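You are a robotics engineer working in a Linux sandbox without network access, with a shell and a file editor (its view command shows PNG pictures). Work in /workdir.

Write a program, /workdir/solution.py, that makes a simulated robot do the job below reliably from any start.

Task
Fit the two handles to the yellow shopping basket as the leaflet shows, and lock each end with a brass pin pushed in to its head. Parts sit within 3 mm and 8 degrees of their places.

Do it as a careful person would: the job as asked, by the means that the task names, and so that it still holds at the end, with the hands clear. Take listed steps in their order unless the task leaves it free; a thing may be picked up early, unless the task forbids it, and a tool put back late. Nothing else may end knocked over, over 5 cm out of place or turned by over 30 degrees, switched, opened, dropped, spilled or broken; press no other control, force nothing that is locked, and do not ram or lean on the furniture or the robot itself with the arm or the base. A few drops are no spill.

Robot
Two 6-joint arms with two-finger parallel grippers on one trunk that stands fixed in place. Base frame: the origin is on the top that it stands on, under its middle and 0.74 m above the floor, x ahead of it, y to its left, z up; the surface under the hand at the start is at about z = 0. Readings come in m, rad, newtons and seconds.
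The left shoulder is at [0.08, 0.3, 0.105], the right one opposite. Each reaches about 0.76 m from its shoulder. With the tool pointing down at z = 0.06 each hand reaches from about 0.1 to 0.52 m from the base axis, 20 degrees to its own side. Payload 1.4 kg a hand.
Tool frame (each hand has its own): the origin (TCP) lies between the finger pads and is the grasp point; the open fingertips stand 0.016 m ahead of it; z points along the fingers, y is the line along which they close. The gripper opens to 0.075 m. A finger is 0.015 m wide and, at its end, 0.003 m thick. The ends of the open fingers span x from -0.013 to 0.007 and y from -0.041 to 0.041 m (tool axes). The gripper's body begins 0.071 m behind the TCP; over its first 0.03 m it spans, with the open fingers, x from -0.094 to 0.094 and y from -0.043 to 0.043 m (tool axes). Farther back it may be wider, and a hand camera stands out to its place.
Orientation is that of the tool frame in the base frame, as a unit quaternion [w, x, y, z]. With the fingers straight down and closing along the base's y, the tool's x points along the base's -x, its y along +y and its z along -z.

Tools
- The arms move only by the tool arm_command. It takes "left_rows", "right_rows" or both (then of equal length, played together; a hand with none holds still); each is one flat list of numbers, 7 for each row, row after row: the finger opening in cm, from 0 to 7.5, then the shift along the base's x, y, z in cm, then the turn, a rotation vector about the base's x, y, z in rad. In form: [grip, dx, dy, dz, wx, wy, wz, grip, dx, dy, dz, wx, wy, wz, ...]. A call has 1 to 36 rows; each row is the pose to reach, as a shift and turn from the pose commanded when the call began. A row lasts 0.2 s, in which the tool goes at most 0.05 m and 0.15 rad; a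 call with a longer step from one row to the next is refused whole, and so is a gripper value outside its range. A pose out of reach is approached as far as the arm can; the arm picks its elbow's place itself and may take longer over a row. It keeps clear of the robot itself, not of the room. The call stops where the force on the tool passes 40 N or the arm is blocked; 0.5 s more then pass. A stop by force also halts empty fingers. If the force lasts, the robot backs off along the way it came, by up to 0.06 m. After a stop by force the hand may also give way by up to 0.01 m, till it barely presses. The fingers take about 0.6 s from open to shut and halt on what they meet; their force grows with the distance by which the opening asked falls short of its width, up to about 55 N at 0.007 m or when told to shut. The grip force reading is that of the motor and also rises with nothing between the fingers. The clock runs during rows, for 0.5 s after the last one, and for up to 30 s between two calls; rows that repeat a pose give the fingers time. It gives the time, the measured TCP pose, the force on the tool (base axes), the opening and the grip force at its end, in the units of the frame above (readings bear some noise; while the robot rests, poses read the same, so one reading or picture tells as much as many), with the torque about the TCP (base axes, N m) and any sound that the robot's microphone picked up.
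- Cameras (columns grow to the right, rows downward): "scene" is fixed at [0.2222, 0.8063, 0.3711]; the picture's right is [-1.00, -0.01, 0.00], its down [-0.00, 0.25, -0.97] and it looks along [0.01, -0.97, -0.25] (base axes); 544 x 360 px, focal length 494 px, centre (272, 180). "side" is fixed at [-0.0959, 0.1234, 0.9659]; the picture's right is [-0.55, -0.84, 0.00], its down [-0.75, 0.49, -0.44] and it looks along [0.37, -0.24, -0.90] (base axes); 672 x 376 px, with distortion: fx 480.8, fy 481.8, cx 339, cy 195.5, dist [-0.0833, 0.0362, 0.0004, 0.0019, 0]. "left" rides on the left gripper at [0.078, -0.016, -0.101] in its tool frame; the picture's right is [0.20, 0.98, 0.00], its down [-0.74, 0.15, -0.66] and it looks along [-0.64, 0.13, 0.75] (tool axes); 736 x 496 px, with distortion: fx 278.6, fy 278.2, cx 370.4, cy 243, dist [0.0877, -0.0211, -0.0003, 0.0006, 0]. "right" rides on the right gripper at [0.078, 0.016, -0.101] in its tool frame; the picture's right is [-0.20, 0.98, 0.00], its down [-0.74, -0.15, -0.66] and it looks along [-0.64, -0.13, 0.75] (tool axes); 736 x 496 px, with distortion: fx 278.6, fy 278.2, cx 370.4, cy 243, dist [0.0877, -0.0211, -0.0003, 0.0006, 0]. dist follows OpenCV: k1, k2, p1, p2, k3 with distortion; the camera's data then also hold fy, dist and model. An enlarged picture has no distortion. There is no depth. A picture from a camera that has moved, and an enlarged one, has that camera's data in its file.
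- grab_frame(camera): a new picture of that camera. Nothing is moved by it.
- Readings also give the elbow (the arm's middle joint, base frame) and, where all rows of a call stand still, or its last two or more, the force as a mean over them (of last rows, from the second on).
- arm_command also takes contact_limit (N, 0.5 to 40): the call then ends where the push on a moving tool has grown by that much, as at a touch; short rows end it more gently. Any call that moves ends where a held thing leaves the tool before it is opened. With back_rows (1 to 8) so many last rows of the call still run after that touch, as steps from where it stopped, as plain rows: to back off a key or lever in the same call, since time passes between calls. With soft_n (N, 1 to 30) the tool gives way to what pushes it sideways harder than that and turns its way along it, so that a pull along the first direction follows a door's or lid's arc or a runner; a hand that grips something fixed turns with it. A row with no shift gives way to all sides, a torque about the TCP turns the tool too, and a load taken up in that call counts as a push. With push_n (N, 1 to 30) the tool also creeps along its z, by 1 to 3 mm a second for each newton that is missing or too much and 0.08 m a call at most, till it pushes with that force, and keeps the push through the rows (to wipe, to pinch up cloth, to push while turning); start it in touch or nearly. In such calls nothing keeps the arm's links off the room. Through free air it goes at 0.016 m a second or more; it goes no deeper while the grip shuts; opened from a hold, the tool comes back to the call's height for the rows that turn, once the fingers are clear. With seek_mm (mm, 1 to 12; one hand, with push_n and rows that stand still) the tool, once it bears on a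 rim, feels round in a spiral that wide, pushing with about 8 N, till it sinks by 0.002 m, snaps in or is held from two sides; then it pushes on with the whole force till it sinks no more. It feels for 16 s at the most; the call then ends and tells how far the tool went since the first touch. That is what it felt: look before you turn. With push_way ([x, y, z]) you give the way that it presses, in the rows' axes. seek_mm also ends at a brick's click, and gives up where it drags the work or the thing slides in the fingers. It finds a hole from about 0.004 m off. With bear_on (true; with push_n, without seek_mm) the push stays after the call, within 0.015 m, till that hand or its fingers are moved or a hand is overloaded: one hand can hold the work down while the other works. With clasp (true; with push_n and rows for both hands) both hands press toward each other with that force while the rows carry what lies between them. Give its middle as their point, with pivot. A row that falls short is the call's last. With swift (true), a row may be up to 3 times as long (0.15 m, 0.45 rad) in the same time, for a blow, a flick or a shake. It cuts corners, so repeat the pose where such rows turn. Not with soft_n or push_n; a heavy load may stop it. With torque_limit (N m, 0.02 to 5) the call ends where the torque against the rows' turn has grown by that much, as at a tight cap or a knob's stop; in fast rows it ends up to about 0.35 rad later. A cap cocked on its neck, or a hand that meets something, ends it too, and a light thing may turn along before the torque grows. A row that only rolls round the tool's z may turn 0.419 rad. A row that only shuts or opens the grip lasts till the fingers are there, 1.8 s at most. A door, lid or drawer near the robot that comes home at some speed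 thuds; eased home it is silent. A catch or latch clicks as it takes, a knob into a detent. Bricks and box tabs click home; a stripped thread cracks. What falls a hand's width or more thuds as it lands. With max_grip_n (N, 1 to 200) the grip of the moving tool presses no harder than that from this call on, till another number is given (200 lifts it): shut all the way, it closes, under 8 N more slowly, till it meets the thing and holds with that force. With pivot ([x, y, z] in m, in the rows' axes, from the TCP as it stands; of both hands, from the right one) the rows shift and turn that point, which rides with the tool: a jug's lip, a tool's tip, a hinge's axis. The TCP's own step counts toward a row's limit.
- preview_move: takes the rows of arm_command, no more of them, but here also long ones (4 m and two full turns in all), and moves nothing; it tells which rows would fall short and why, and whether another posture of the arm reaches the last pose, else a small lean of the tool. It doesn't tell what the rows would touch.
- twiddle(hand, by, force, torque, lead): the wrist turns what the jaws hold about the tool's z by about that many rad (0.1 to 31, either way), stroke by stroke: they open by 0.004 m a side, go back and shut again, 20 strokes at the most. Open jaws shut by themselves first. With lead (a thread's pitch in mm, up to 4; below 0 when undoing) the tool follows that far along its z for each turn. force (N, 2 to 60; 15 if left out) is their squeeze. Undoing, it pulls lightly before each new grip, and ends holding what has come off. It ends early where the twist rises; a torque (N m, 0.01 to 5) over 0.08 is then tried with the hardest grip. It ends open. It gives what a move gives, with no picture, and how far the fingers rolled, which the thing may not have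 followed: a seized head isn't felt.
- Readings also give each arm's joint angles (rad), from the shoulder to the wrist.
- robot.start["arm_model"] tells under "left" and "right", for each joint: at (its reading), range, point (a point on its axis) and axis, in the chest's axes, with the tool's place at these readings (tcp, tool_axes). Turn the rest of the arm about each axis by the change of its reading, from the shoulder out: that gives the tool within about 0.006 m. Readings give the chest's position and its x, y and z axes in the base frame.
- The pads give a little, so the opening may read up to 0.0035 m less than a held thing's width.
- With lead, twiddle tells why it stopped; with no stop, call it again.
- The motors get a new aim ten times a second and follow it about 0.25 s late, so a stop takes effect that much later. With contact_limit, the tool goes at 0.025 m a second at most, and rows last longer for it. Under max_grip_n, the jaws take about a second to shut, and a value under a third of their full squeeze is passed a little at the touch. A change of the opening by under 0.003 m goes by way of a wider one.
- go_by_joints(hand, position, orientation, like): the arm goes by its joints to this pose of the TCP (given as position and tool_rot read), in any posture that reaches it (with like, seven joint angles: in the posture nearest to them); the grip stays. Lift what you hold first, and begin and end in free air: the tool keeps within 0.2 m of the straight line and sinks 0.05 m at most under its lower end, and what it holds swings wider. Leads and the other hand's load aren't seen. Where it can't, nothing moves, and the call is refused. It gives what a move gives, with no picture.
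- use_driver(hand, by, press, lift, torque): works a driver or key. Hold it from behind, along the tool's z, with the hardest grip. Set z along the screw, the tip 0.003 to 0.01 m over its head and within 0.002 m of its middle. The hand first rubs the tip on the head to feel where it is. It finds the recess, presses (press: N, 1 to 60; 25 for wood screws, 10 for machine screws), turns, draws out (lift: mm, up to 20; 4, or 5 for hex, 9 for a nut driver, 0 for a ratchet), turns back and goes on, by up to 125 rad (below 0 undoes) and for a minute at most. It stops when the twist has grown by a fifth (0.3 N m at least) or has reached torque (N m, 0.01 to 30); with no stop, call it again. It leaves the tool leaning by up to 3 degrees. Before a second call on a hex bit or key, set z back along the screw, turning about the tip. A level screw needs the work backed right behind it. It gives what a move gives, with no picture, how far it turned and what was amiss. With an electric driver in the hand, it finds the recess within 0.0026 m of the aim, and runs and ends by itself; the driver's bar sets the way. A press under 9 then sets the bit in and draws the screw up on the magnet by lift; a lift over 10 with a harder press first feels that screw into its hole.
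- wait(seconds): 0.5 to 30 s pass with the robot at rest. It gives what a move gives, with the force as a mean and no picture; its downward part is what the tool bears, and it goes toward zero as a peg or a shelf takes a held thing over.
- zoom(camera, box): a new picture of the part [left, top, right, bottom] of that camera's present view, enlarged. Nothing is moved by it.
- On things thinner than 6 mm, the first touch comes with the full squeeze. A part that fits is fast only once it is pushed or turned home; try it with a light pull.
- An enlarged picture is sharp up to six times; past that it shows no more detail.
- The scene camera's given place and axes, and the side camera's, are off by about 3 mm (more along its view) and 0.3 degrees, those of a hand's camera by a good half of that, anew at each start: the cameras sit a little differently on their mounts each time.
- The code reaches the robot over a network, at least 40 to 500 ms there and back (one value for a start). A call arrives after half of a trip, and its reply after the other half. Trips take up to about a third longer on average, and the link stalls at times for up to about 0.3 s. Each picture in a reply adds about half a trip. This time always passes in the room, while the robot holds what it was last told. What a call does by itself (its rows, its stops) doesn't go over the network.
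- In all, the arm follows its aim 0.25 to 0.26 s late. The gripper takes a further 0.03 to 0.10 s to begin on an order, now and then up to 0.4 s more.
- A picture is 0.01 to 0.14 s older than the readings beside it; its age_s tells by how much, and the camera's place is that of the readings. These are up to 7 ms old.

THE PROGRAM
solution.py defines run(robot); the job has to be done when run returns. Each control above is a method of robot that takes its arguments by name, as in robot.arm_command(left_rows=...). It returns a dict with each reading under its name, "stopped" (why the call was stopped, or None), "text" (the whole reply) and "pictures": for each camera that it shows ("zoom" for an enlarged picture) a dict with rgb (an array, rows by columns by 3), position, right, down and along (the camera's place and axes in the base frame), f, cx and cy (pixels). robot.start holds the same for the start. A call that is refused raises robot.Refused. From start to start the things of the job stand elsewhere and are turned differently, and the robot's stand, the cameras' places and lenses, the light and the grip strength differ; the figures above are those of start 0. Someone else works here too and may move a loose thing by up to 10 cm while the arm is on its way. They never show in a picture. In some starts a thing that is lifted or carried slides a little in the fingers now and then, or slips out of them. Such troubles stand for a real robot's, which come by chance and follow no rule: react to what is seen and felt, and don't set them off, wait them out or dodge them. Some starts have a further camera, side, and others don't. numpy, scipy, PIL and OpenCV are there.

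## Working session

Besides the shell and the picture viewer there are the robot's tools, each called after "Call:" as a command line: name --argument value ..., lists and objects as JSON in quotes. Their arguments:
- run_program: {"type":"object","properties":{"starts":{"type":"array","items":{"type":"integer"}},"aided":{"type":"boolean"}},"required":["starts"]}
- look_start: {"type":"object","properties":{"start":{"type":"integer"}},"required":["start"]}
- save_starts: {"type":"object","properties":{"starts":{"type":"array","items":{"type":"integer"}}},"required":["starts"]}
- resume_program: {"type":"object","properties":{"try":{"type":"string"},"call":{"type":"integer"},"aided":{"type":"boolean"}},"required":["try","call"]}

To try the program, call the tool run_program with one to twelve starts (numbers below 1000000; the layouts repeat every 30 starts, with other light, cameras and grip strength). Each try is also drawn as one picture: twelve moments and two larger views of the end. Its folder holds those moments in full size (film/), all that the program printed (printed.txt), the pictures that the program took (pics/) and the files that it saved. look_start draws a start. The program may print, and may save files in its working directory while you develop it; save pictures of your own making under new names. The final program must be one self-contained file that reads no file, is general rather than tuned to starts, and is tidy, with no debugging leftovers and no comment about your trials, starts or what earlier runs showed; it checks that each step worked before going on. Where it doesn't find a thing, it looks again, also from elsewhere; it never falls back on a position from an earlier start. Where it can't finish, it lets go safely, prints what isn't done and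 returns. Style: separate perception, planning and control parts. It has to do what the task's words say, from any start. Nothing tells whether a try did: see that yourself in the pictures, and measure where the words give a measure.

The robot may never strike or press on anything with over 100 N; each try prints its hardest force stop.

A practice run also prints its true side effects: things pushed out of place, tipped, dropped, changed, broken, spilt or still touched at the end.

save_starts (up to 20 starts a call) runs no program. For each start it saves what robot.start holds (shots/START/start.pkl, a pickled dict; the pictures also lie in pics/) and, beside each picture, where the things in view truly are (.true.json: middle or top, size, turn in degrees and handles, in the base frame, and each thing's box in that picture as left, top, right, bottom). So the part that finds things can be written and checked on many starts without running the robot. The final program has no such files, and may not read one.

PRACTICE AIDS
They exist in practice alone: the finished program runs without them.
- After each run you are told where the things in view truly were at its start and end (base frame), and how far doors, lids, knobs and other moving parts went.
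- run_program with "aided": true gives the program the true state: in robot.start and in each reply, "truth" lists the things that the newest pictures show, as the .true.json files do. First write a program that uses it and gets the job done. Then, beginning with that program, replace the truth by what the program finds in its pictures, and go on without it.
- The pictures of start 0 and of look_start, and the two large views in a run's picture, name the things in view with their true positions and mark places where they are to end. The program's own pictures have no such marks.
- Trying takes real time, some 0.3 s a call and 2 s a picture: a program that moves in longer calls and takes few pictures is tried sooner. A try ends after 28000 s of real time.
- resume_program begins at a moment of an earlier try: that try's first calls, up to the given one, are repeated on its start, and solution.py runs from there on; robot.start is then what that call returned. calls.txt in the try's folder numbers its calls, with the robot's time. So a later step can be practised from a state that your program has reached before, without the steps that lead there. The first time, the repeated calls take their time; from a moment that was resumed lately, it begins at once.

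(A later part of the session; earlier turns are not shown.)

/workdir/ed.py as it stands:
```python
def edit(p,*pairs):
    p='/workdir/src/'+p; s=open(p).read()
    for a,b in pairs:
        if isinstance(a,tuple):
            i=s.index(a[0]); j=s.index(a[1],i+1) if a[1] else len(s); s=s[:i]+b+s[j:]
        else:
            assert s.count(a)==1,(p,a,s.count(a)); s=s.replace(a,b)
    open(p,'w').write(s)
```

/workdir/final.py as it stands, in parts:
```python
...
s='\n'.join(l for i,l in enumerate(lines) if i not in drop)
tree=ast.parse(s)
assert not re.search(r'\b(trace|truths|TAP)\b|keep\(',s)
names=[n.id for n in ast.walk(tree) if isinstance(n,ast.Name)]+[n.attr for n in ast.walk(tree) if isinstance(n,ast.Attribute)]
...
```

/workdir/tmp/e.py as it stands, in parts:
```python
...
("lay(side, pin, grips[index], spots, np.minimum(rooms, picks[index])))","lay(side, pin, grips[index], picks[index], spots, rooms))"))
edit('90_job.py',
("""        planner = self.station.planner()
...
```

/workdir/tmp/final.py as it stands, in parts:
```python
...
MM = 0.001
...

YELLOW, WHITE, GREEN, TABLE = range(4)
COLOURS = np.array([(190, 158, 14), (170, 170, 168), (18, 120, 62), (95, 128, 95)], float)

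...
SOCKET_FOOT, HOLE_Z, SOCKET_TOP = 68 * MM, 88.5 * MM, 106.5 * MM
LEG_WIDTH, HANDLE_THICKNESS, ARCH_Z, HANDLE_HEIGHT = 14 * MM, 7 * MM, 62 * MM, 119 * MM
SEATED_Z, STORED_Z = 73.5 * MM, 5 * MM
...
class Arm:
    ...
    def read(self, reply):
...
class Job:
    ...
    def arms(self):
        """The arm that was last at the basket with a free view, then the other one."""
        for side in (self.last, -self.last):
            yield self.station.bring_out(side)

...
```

```bash
cd /workdir; cat src/80_steps.py
```

```text
# =============================================================================
# Control: taking things and putting them down
# =============================================================================

def shut_on(arm, grip, widest=0.0):
    """Shuts the fingers and checks by their opening that they hold the thing."""
    arm.grip(0)
    trace('gap', arm.gap, 'of', grip.width)
    if not max(grip.width - 4 * MM, 1.2 * MM) < arm.gap < max(grip.width + 2 * MM, widest):
        arm.grip(grip.opening)
        raise Stuck("the fingers did not get a proper hold")


def lift_out(station, arm, thing, held, shift):
    """Takes over what the fingers have shut on, and lifts it."""
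    arm.held, arm.way_out = held, shift
    station.scene = station.scene.without(thing)
    arm.withdraw()


def let_go(arm, opening, way_out):
    arm.held, arm.way_out = None, way_out
    arm.grip(opening)
    arm.withdraw()


def set_down(station, arm, tool):
    """Lowers the tool to that pose until what it holds is borne, and lets go."""
    station.move_to(arm, shifted(tool, 0.04 * EZ))
    arm.way_out = 0.04 * EZ
    arm.line(shifted(tool, 0.024 * EZ))
    arm.settle(shifted(tool, 0.024 * EZ))
    arm.creep(shifted(tool, -3 * MM * EZ), -EZ, np.zeros(3), step=6 * MM)
    let_go(arm, arm.gap + 0.012, arm.held.retreat)


def close_in_on_pin(station, arm, plan):
    """Goes down by sight to just above the pin. Gives its pose, and the line of sight along which that was last seen."""
    pin, sight = plan.thing, -EZ
    for height in (LOOK_HEIGHT, 7 * MM):
        fit = station.sight_pin(arm, pin)
        if fit is None and not station.scene.hides(arm.camera[:3, 3], pin):
            raise Stuck("a pin is no longer where it was")
        if fit is not None and is_pin(fit):
            pin, sight = squared(fit.frame), (fit.frame - arm.camera)[:3, 3]
            if length((pin - plan.thing)[:2, 3]) > 0.012 or length(rotvec(inverse(pin) @ plan.thing)) > 0.2:
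                plan.thing[:] = at_rest(pin)
                raise Replan("a pin lies elsewhere")
        arm.way_out = (ABOVE_PIN - height) * pin[:3, :3] @ plan.grip.up
        arm.reach_in(pin @ plan.grip.over(height), within=MM, tries=2)
    return pin, sight


def straddle_pin(arm, grip, seen, sight):
    """Sets the fingertips on the table astride a lying pin. Gives its pose, and how far the tool lags behind its orders.

    The touch tells the table's height, and so how far along the line of sight the pin lies.
    """
    pin = seen
    for tries_left in (2, 1, 0):
        lag = arm.touch_down(pin @ grip.open)
        rise = np.clip(arm.lowest() + HEAD_RADIUS - seen[2, 3], -4 * MM, 4 * MM)
        pin = shifted(seen, sight * rise / sight[2])
        miss = (arm.tool - pin @ grip.open)[:3, 3]
        trace('down', 'rise %.1f lag %.1f' % (rise * 1e3, lag * 1e3), (miss @ pin[:3, :3] * 1e3).round(1), arm.force)
        if (length(miss[:2]) < 2.2 * MM and miss[2] < 3 * MM) or not tries_left:
            return pin, lag
        arm.line(shifted(arm.tool, (lag + 4 * MM) * EZ))
        arm.settle(pin @ grip.over(4 * MM), within=MM, tries=2)


def take_pin(station, plan, widest=0.0):
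    """Picks the pin up. Gives the arm."""
    arm, grip, lag = station.bring_out(plan.side), plan.grip, 0.0
    arm.opening = grip.opening
    station.move_to(arm, plan.thing @ grip.over(ABOVE_PIN))
    pin, sight = close_in_on_pin(station, arm, plan)
    if hangs(pin):
        arm.settle(pin @ grip.open, within=MM, tries=2)
    else:
        pin, lag = straddle_pin(arm, grip, pin, sight)
    shut_on(arm, grip, widest)
    offset = (inverse(pin @ grip.open) @ arm.tool)[:3, 3] * (1, 0, 1)
    held = Held(inverse(grip.shut @ pose(offset)), PIN_BALLS, arm.tool, 0.04 * EZ)
    lift_out(station, arm, plan.thing, held, ABOVE_PIN * pin[:3, :3] @ grip.up + lag * EZ)
    return arm


def shift_pin(station, plan):
    arm = take_pin(station, plan, widest=0.019)
    set_down(station, arm, plan.goal @ plan.grip.laid @ inverse(arm.held.frame @ plan.grip.shut))
    station.scene.pins.append(plan.goal)
    fit = station.sight_pin(arm, plan.goal)
    if fit is not None and is_pin(fit):
        plan.goal[:] = at_rest(fit.frame)


def slide_basket(station, plan):
    arm, grip = station.bring_out(plan.side), plan.grip
    arm.opening = grip.opening
    station.move_to(arm, plan.thing @ grip.clear)
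    basket = station.look_at_basket(arm)[1]
    if length(basket[:3, 3] - plan.thing[:3, 3]) > 0.01:
        raise Replan("the basket stands elsewhere")
    arm.way_out = -grip.stroke * arm.tool[:3, 2]
    arm.reach_in(basket @ grip.open, within=MM)
    shut_on(arm, grip)
    held = inverse(plan.thing) @ arm.tool
    arm.follow(between(plan.thing, plan.goal, int(length(six(inverse(plan.thing) @ plan.goal) * (1, 1, 1, 0.15, 0.15, 0.15)) / 0.005) + 2)[1:] @ held)
    station.scene.basket = plan.goal
    let_go(arm, grip.opening, -grip.stroke * arm.tool[:3, 2])
    station.look_at_basket(arm, touched=True)
    trace('slid', inverse(plan.goal) @ station.scene.basket)


# =============================================================================
# Control: handles
# =============================================================================

def take_handle(station, plan):
    arm, grip = station.bring_out(plan.side), plan.grip
    arm.opening = grip.opening
    station.move_to(arm, plan.thing @ grip.clear)
    handle = station.sight_handle(arm, station.look(arm)[0], plan.thing)
    if handle is None:
        raise Stuck("a handle is no longer where it was")
    arm.way_out = -grip.stroke * arm.tool[:3, 2]
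    arm.reach_in(handle @ grip.open)
    shut_on(arm, grip)
    lift_out(station, arm, plan.thing, Held(inverse(grip.shut), HANDLE_BALLS, arm.tool, arm.way_out), HANDLE_LIFT * EZ)
    return arm


def guide_handle(station, arm, place, touched=False):
    """Looks at the held handle with the other hand. Gives its seat, and how far each leg's end is from its own."""
    watcher = station.other(arm)
    picture, basket = station.look_at_basket(watcher, touched)
    handle = station.sight_handle(watcher, picture, arm.tool @ arm.held.frame, in_fingers(arm.held.frame))
    if handle is None:
        raise Stuck("the handle does not show in the fingers")
    arm.held.frame = inverse(arm.tool) @ handle
    misses = carry(inverse(basket @ place) @ handle, LEG_ENDS) - LEG_ENDS
    trace('guide', (misses * 1e3).round(1).ravel(), arm.force, truths('basket handle'))
    return basket @ place, misses


def sink_handle(station, arm, place, goal, height):
    """Lowers the held handle to that height over its seat. Gives the seat anew, and how high the higher leg still is."""
    arm.creep(shifted(goal, height * EZ) @ inverse(arm.held.frame), -EZ, arm.held.frame[:3, 3], step=4.5 * MM)
    goal, misses = guide_handle(station, arm, place, touched=True)
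    return goal, misses[:, 2].max()


def enter_sockets(station, arm, place):
    """Lines the legs up over their sockets and lowers their ends into them. Tells whether both went in."""
    for _ in range(5):
        goal, misses = guide_handle(station, arm, place)
        if np.abs(misses[:, :2]).max() < MM and np.abs(misses[:, 2] - HANDLE_HOVER).max() < 2 * MM:
            break
        if np.abs(misses[:, :2]).max() > 0.025:
            raise Stuck("the basket stands elsewhere")
        tool = shifted(goal, HANDLE_HOVER * EZ) @ inverse(arm.held.frame)
        arm.line(tool, step=0.005)
        arm.settle(tool, point=arm.held.frame[:3, 3])
    arm.way_out = 0.014 * EZ
    if sink_handle(station, arm, place, goal, HANDLE_HOVER - 0.012)[1] < SOCKET_TOP - SEATED_Z - 3.5 * MM:
        return True
    arm.withdraw()
    return False


def start_handle(station, arm, place):
    """Carries the held handle over its sockets, with the other hand's camera on it. Tells whether it then went in."""
    try:
        station.bring_out(arm.side)
        station.move_to(arm, shifted(station.scene.basket @ place, (HANDLE_HOVER + 8 * MM) * EZ) @ inverse(arm.held.frame))
        station.watch_handle([station.other(arm)], shifted(station.scene.basket @ place, HANDLE_HOVER / 2 * EZ))
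        return any(enter_sockets(station, arm, place) for _ in range(3))
    except Stuck as trouble:
        trace('RETRY', trouble)
        if arm.is_empty():
            raise
        arm.withdraw()
        return False


def lower_handle(station, arm, place, face):
    """Lowers the handle in stages, then eases the grip so that it can right itself. Tells whether it is seated then."""
    goal, misses = guide_handle(station, arm, place)
    for height in (0.016, 6 * MM, -2 * MM):
        if height < misses[:, 2].min():
            goal, left = sink_handle(station, arm, place, goal, height)
            if left > height + 5 * MM:
                break
    arm.grip(arm.gap + 6 * MM)
    height = station.height_of_handle(station.other(arm), face)
    trace('eased', height, truths('basket handle'))
    if height is None or height < SEATED_WITHIN:
        return True
    arm.grip(0)
    return False


def seat_handle(station, plan):
    """Takes the handle to its sockets, while the other hand's camera guides it, and lets it go there."""
    place, face = inverse(station.scene.basket) @ plan.goal, face_of(station.scene.basket, plan.goal)
    arm = take_handle(station, plan)
    if not any(start_handle(station, arm, place) for _ in range(3)):
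        raise Stuck("a handle does not go into its sockets")
    try:
        any(lower_handle(station, arm, place, face) for _ in range(3))
    finally:
        station.scene.fitted.append(face)
        let_go(arm, plan.grip.opening, -plan.grip.stroke * arm.tool[:3, 2])


# =============================================================================
# Control: pins
# =============================================================================

def line_up(station, arm, place, thing, out):
    """Brings a frame that rides with the hand's camera onto the hole's axis, that far out of the place in the basket."""
    tip = carry(arm.mount @ thing, PIN_TIP * EX)
    planned = station.scene.basket @ place
    station.look(arm)
    if length((station.scene.basket @ place - planned)[:3, 3]) > 0.015:
        raise Replan("the basket stands elsewhere")
    arm.way_out = -(PIN_STANDOFF - out) * planned[:3, 0]
    arm.line(station.scene.basket @ place @ pose(-(out + 2 * MM) * EX) @ inverse(arm.mount @ thing), step=0.006)
    for _ in range(4):
        before = station.scene.basket @ place
        station.look_at_basket(arm)
        if length((station.scene.basket @ place - before)[:3, 3]) > 8 * MM:
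            raise Stuck("the basket moves before the pin has reached it")
        goal = station.scene.basket @ place @ pose(-out * EX)
        miss = carry(inverse(goal) @ arm.camera @ thing, PIN_TIP * EX) - PIN_TIP * EX
        trace('line up', (miss * 1e3).round(1), inverse(goal) @ arm.camera @ thing, truths('brass pin'))
        if length(miss * (0.2, 0.8, 1)) < 0.9 * MM and not arm.twisted(goal @ inverse(arm.mount @ thing)):
            break
        arm.settle(goal @ inverse(arm.mount @ thing), within=0.7 * MM, tries=3, point=tip)


def advance(station, arm, place, thing, out):
    """Advances a frame that rides with the camera to so far out of the place.

    Gives how far out it is then, and how far the place has given way.
    """
    home = station.scene.basket @ place
    arm.way_out = -(PIN_STANDOFF - out) * home[:3, 0]
    arm.creep(home @ pose(-out * EX) @ inverse(arm.mount @ thing), home[:3, 0], carry(arm.mount @ thing, PIN_TIP * EX))
    station.look_at_basket(arm, touched=True)
    from_home = inverse(station.scene.basket @ place)
    trace('advance', '%.1f' % (out * 1e3), from_home @ arm.camera @ thing, 'gave %.1f' % (-(from_home @ home)[0, 3] * 1e3), arm.force, truths('brass pin'))
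    return -(from_home @ arm.camera @ thing)[0, 3], -(from_home @ home)[0, 3]


def work_in(station, arm, place, pin, out):
    """Advances the held pin into its hole from so far out, and gives how far out it stays.

    At the mouth, a pin in a soft grip that comes too low tilts in, while one that comes too high shoves the basket
    away; so the aim is lowered whenever the basket gives way. Farther in, the aim is varied about the axis.
    """
    lower, varied = iter(MM * np.array([-0.7, -1.2, -1.7, -1.7])), iter(MM * np.array([0.6, 0, -0.6, 1.2, 0.3]))
    lift = -0.2 * MM * (out > PAST_MOUTH)
    for _ in range(14):
        before = out
        out, gave = advance(station, arm, shifted(place, lift * EZ), pin, max(out - 4.5 * MM, -MM))
        if gave > 1.5 * MM and before - out < (2 * MM if out > PAST_MOUTH else MM):
            lift = next(lower if out > PAST_MOUTH else varied, None)
        elif out < PAST_MOUTH < before:
            lift = 0.0
        if out < MM or lift is None or (gave > 1.5 * MM and out < 5 * MM):
            break
    return out


def back_out(station, arm, place, pin, out):
    """Draws the held pin out of the hole's mouth. Gives how far out it is then."""
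    for _ in range(5):
        out = advance(station, arm, place, pin, out + 6 * MM)[0]
        if out > PIN_HOVER - 2 * MM:
            break
    return out


def enter_hole(station, arm, socket):
    """One try at bringing the held pin so deep into its hole that it stays there."""
    def way_in():
        held = inverse(arm.held.frame)
        plan = replace(station.planner().lenient(), failed=[]).insertion(arm.side, socket, Grip(held, held, 0, 2 * HEAD_RADIUS))
        if not plan:
            raise Stuck("the pin cannot reach its hole as it is held")
        return inverse(station.scene.basket) @ plan.goal, plan.goal @ pose(-PIN_STANDOFF * EX) @ held

    pin = station.sight_held_pin(arm, joints_for(arm.side, way_in()[1]))
    place, standoff = way_in()
    station.move_to(arm, standoff)
    arm.grip(0, SOFT)
    try:
        line_up(station, arm, place, pin, PIN_HOVER)
    except Replan:
        arm.grip(0)
        return False
    out = work_in(station, arm, place, pin, PIN_HOVER)
    if out < SAFE_IN_HOLE or back_out(station, arm, place, pin, out) < SAFE_IN_HOLE + 2 * MM:
        return True
    arm.withdraw()
    arm.grip(0)
    return False


def insert_pin(station, plan):
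    """Takes the pin to its socket and lets it go there."""
    socket = socket_of(station.scene.basket, plan.goal)
    arm = take_pin(station, plan)
    if not any(enter_hole(station, arm, socket) for _ in range(4)):
        raise Stuck("a pin does not go into its hole")
    station.scene.pinned.append(socket)
    let_go(arm, 0.02, arm.way_out)


def regrip_pin(station, plan, seen):
    """Takes a pin that stands cocked in its hole, at that pose in the basket's frame, by its head and works it in."""
    arm = station.bring_out(plan.side)
    place, pin = inverse(station.scene.basket) @ plan.goal, inverse(plan.grip.shut @ arm.mount)
    out = standing_out(place, seen)
    arm.opening = plan.grip.opening
    station.move_to(arm, plan.goal @ pose(-PIN_STANDOFF * EX) @ plan.grip.shut)
    line_up(station, arm, pose(seen[:3, 3] + out * place[:3, 0], place[:3, :3]), pin, out)
    arm.grip(0, SOFT)
    if not arm.is_empty():
        work_in(station, arm, place, pin, out)
    let_go(arm, 0.02, arm.way_out)


def press_pin(station, plan, seen):
    """Presses a pin, at that pose in the basket's frame, home with shut fingertips, until the basket gives way."""
    arm = station.bring_out(plan.side)
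    place, head = inverse(station.scene.basket) @ plan.goal, inverse(plan.grip.shut @ arm.mount)
    out = standing_out(place, seen)
    arm.opening = 0.0
    station.move_to(arm, plan.goal @ pose(-PIN_STANDOFF * EX) @ plan.grip.shut)
    line_up(station, arm, place, head, out + 7 * MM)
    given = 0.0
    for _ in range(8):
        out, gave = advance(station, arm, place, head, out - 2.5 * MM)
        given = max(0.0, given + gave)
        if given > (2 * MM if out < 2 * MM else 8 * MM):
            break
    arm.withdraw()


def free_hand(station, arm):
    """After a failed step: gets the hand clear, and puts back what it still holds."""
    if arm.is_empty():
        arm.held = None
    if arm.held is None and arm.opening < 0.02:
        arm.grip(0.02)
    arm.withdraw()
    if arm.held is not None:
        set_down(station, arm, arm.held.origin)
```

```bash
cd /workdir; grep -n "COLOURS" src/*.py; python - <<'E'
from ed import edit
edit('20_models.py',("YELLOW, WHITE, GREEN, TABLE = range(4)","YELLOW, WHITE, GREEN = range(3)"),(", (18, 120, 62), (95, 128, 95)]",", (18, 120, 62)]"),
 ("LEG_WIDTH, HANDLE_THICKNESS, ARCH_Z, HANDLE_HEIGHT = 14 * MM, 7 * MM, 62 * MM, 119 * MM","LEG_WIDTH, HANDLE_THICKNESS, ARCH_Z = 14 * MM, 7 * MM, 62 * MM"))
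edit('90_job.py',('"""The arm that was last at the basket with a free view, then the other one."""','"""Both arms in turn, each brought out for work; first the one that last had the basket in view."""'))
s=open('final.py').read()
s=s.replace("tree=ast.parse(s)\n","s=s.replace('except Stuck as trouble:','except Stuck:').replace('except Replan as change:','except Replan:')\ntree=ast.parse(s)\n")
open('final.py','w').write(s)
E
python final.py
```

```text
src/20_models.py:7:COLOURS = np.array([(190, 158, 14), (170, 170, 168), (18, 120, 62), (95, 128, 95)], float)
src/32_basket.py:20:        self.steps = tint(COLOURS)[outer] - tint(COLOURS)[inner]
src/32_basket.py:67:        observed, expected = sample(tints, pixels), tint(COLOURS)[self.colours][None]
never read: []
unused local gripper_pieces gap
unused local solve_pose step
unused local fit_outline model
unused local fit_outline reach
unused local poses_about picture
unused local poses_about frame
unused local outline run
unused local outline faces_eye
unused local fit_head picture
unused local fit_head home
unused local fit_head spread
unused local fit_head mouth
unused local in_fingers held
unused local stored holder
unused local find_handle pictures
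unused local find_handle arch
unused local __init__ hiding
unused local clutter labels
unused local brass_spots whole
unused local brass_spots ring
unused local fit_lying_pin spread
unused local hull_points blend
unused local basket_boxes frame
unused local basket_boxes x
unused local basket_boxes y
unused local handle_boxes frame
unused local between spin
unused local besides one
unused local on_basket_except points
unused local hides eyes
unused local hides points
unused local distance points
unused local drawn_back axis
unused local spots space
unused local ways_in socket
unused local push socket
unused local push near
unused local seats face
unused local make_room free
unused local rows origin
unused local __init__ robot
2927 lines; longest 150
```

```bash
cd /workdir; cat src/32_basket.py | sed -n 1,80p
```

```text
# =============================================================================
# Perception: the basket
# =============================================================================

class Weave:
    """The basket's straps as a model: coloured cells and the edges between them."""

    def __init__(self):
        self.cells, self.normals, runs, self.colours, under = map(np.array, zip(*weave_cells()))
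        edges = []
        for cell, normal, run, top, below in zip(self.cells, self.normals, runs, self.colours, under):
            for side, shift in itertools.product((-1, 1), (-3.5 * MM, 3.5 * MM)):
                outward = side * np.cross(normal, run)
                beyond = cell + PITCH * outward
                on_basket = (np.abs(beyond[:2]) < BASKET_HALF + 3 * MM).all() and 0 < beyond[2] < BASKET_HEIGHT - 3 * MM
                if top != below and on_basket and (cell[2] < 4 * PITCH or outward[2] <= 0):
                    edges.append((cell + STRAP / 2 * outward + shift * run, normal, run, outward, top, below))
        self.points, self.edge_normals, self.tangents, self.outward, inner, outer = map(np.array, zip(*edges))
        self.steps = tint(COLOURS)[outer] - tint(COLOURS)[inner]

    @staticmethod
    def visible(points, normals, eye, slant, sockets=True):
        """Which points of the weave an eye at that place in the basket's frame sees, at that slant or more."""
        sight = eye - points
        facing = np.sum(sight * normals, -1) > slant * length(sight)
        inner = np.sum(points[:, :2] * normals[:, :2], -1) <= 0
        at_rim = points[:, :2] + sight[..., :2] * ((BASKET_HEIGHT - points[:, 2]) / np.maximum(sight[..., 2], 1e-6))[..., None]
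        mouth = np.maximum(BASKET_HALF - 3 * MM, np.abs(points[:, :2] * normals[:, :2]))
        seen = facing & (~inner | (np.abs(at_rim) < mouth).all(-1))
        for low, high in socket_boxes() if sockets else ():
            ends = (np.array([low - MM, high + MM])[:, None] - points) / np.where(sight == 0, 1e-9, sight)
            enter, leave = ends.min(0).max(-1), ends.max(0).min(-1)
            seen &= (enter > leave) | (leave < 0)
        return seen

    def match(self, picture, frame, reach):
        """Looks for each strap edge within the reach (m) of where the pose puts it."""
        eye = carry(inverse(frame), picture.eye)
        pixels, normals, scale = edge_normals(picture, frame, self.points, self.tangents, self.outward)
        use = self.visible(self.points, self.edge_normals, eye, 0.11) & picture.shows(pixels) & (scale * STRAP > 4)
        pixels, normals, scale, steps = pixels[use], normals[use], scale[use], self.steps[use]
        if not use.any():
            return Matches(picture, self.points[use], pixels, normals)
        limits = np.clip(reach * scale, 1.5, 40)
        far = int(np.ceil(limits.max()))
        colours = profiles(picture, pixels, normals, far + 2)
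        before, after = sides(tint(colours), 2)
        change = after - before
        strength = np.einsum("nkc,nc->nk", change, steps) / np.sum(steps ** 2, -1)[:, None]
        offsets = np.abs(np.arange(-far, far + 1)) / limits[:, None]
        fits = (strength * length(steps)[:, None] > 0.9 * length(change)) & (offsets <= 1)
        score = np.where(fits, strength * (1 - 0.3 * offsets ** 2), 0)
        places = pixels + normals * (halfway(colours, score.argmax(1) + 2) - far - 2)[:, None]
        found = (score.max(1) > 0.16) & picture.shows(places)
        return Matches(picture, self.points[use][found], places[found], normals[found],
                       max(0.7, 0.4 * reach * picture.focal[0] / length(eye)), int(use.sum()))

    def likeness(self, picture, tints, frames, sockets=False):
        """For each pose, how well the picture's colours agree with the weave's (at most 1), and how many cells show."""
        frames = inverse(picture.camera) @ frames
        rotations, origins = frames[:, :3, :3], frames[:, None, :3, 3]
        eyes = -origins @ rotations
        pixels = picture.project(self.cells @ rotations.transpose(0, 2, 1) + origins)
        seen = self.visible(self.cells, self.normals, eyes[0] if sockets else eyes, 0.2, sockets) & picture.shows(pixels)
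        weights = seen[..., None] / np.maximum(seen.sum(-1), 1)[:, None, None]
        observed, expected = sample(tints, pixels), tint(COLOURS)[self.colours][None]
        observed, expected = (values - np.sum(values * weights, 1, keepdims=True) for values in (observed, expected))
        both, first, second = (np.sum(weights * a * b, (1, 2))
                               for a, b in ((observed, expected), (observed, observed), (expected, expected)))
        return both / np.sqrt(np.maximum(first, 0.1 * second) * second + 1e-9), seen.sum(-1)


WEAVE_MODEL = Weave()
LOOSE = np.array([0.03, 0.03, 0.03, 0.15, 0.15, 0.15])
STANDING = np.array([6 * MM, 6 * MM, 3 * MM, 0.012, 0.012, 0.05])
NEAR_SHIFTS = 8 * MM * np.array(sorted(itertools.product((0, -1, 1), repeat=2), key=np.linalg.norm))


def is_basket(fit):
```

```bash
cd /workdir; rm -rf old/src_h; cp -r src old/src_h; cp solution.py old/final_h.py; grep -n "truth\|open(" solution.py
```

```text
(no output)
```

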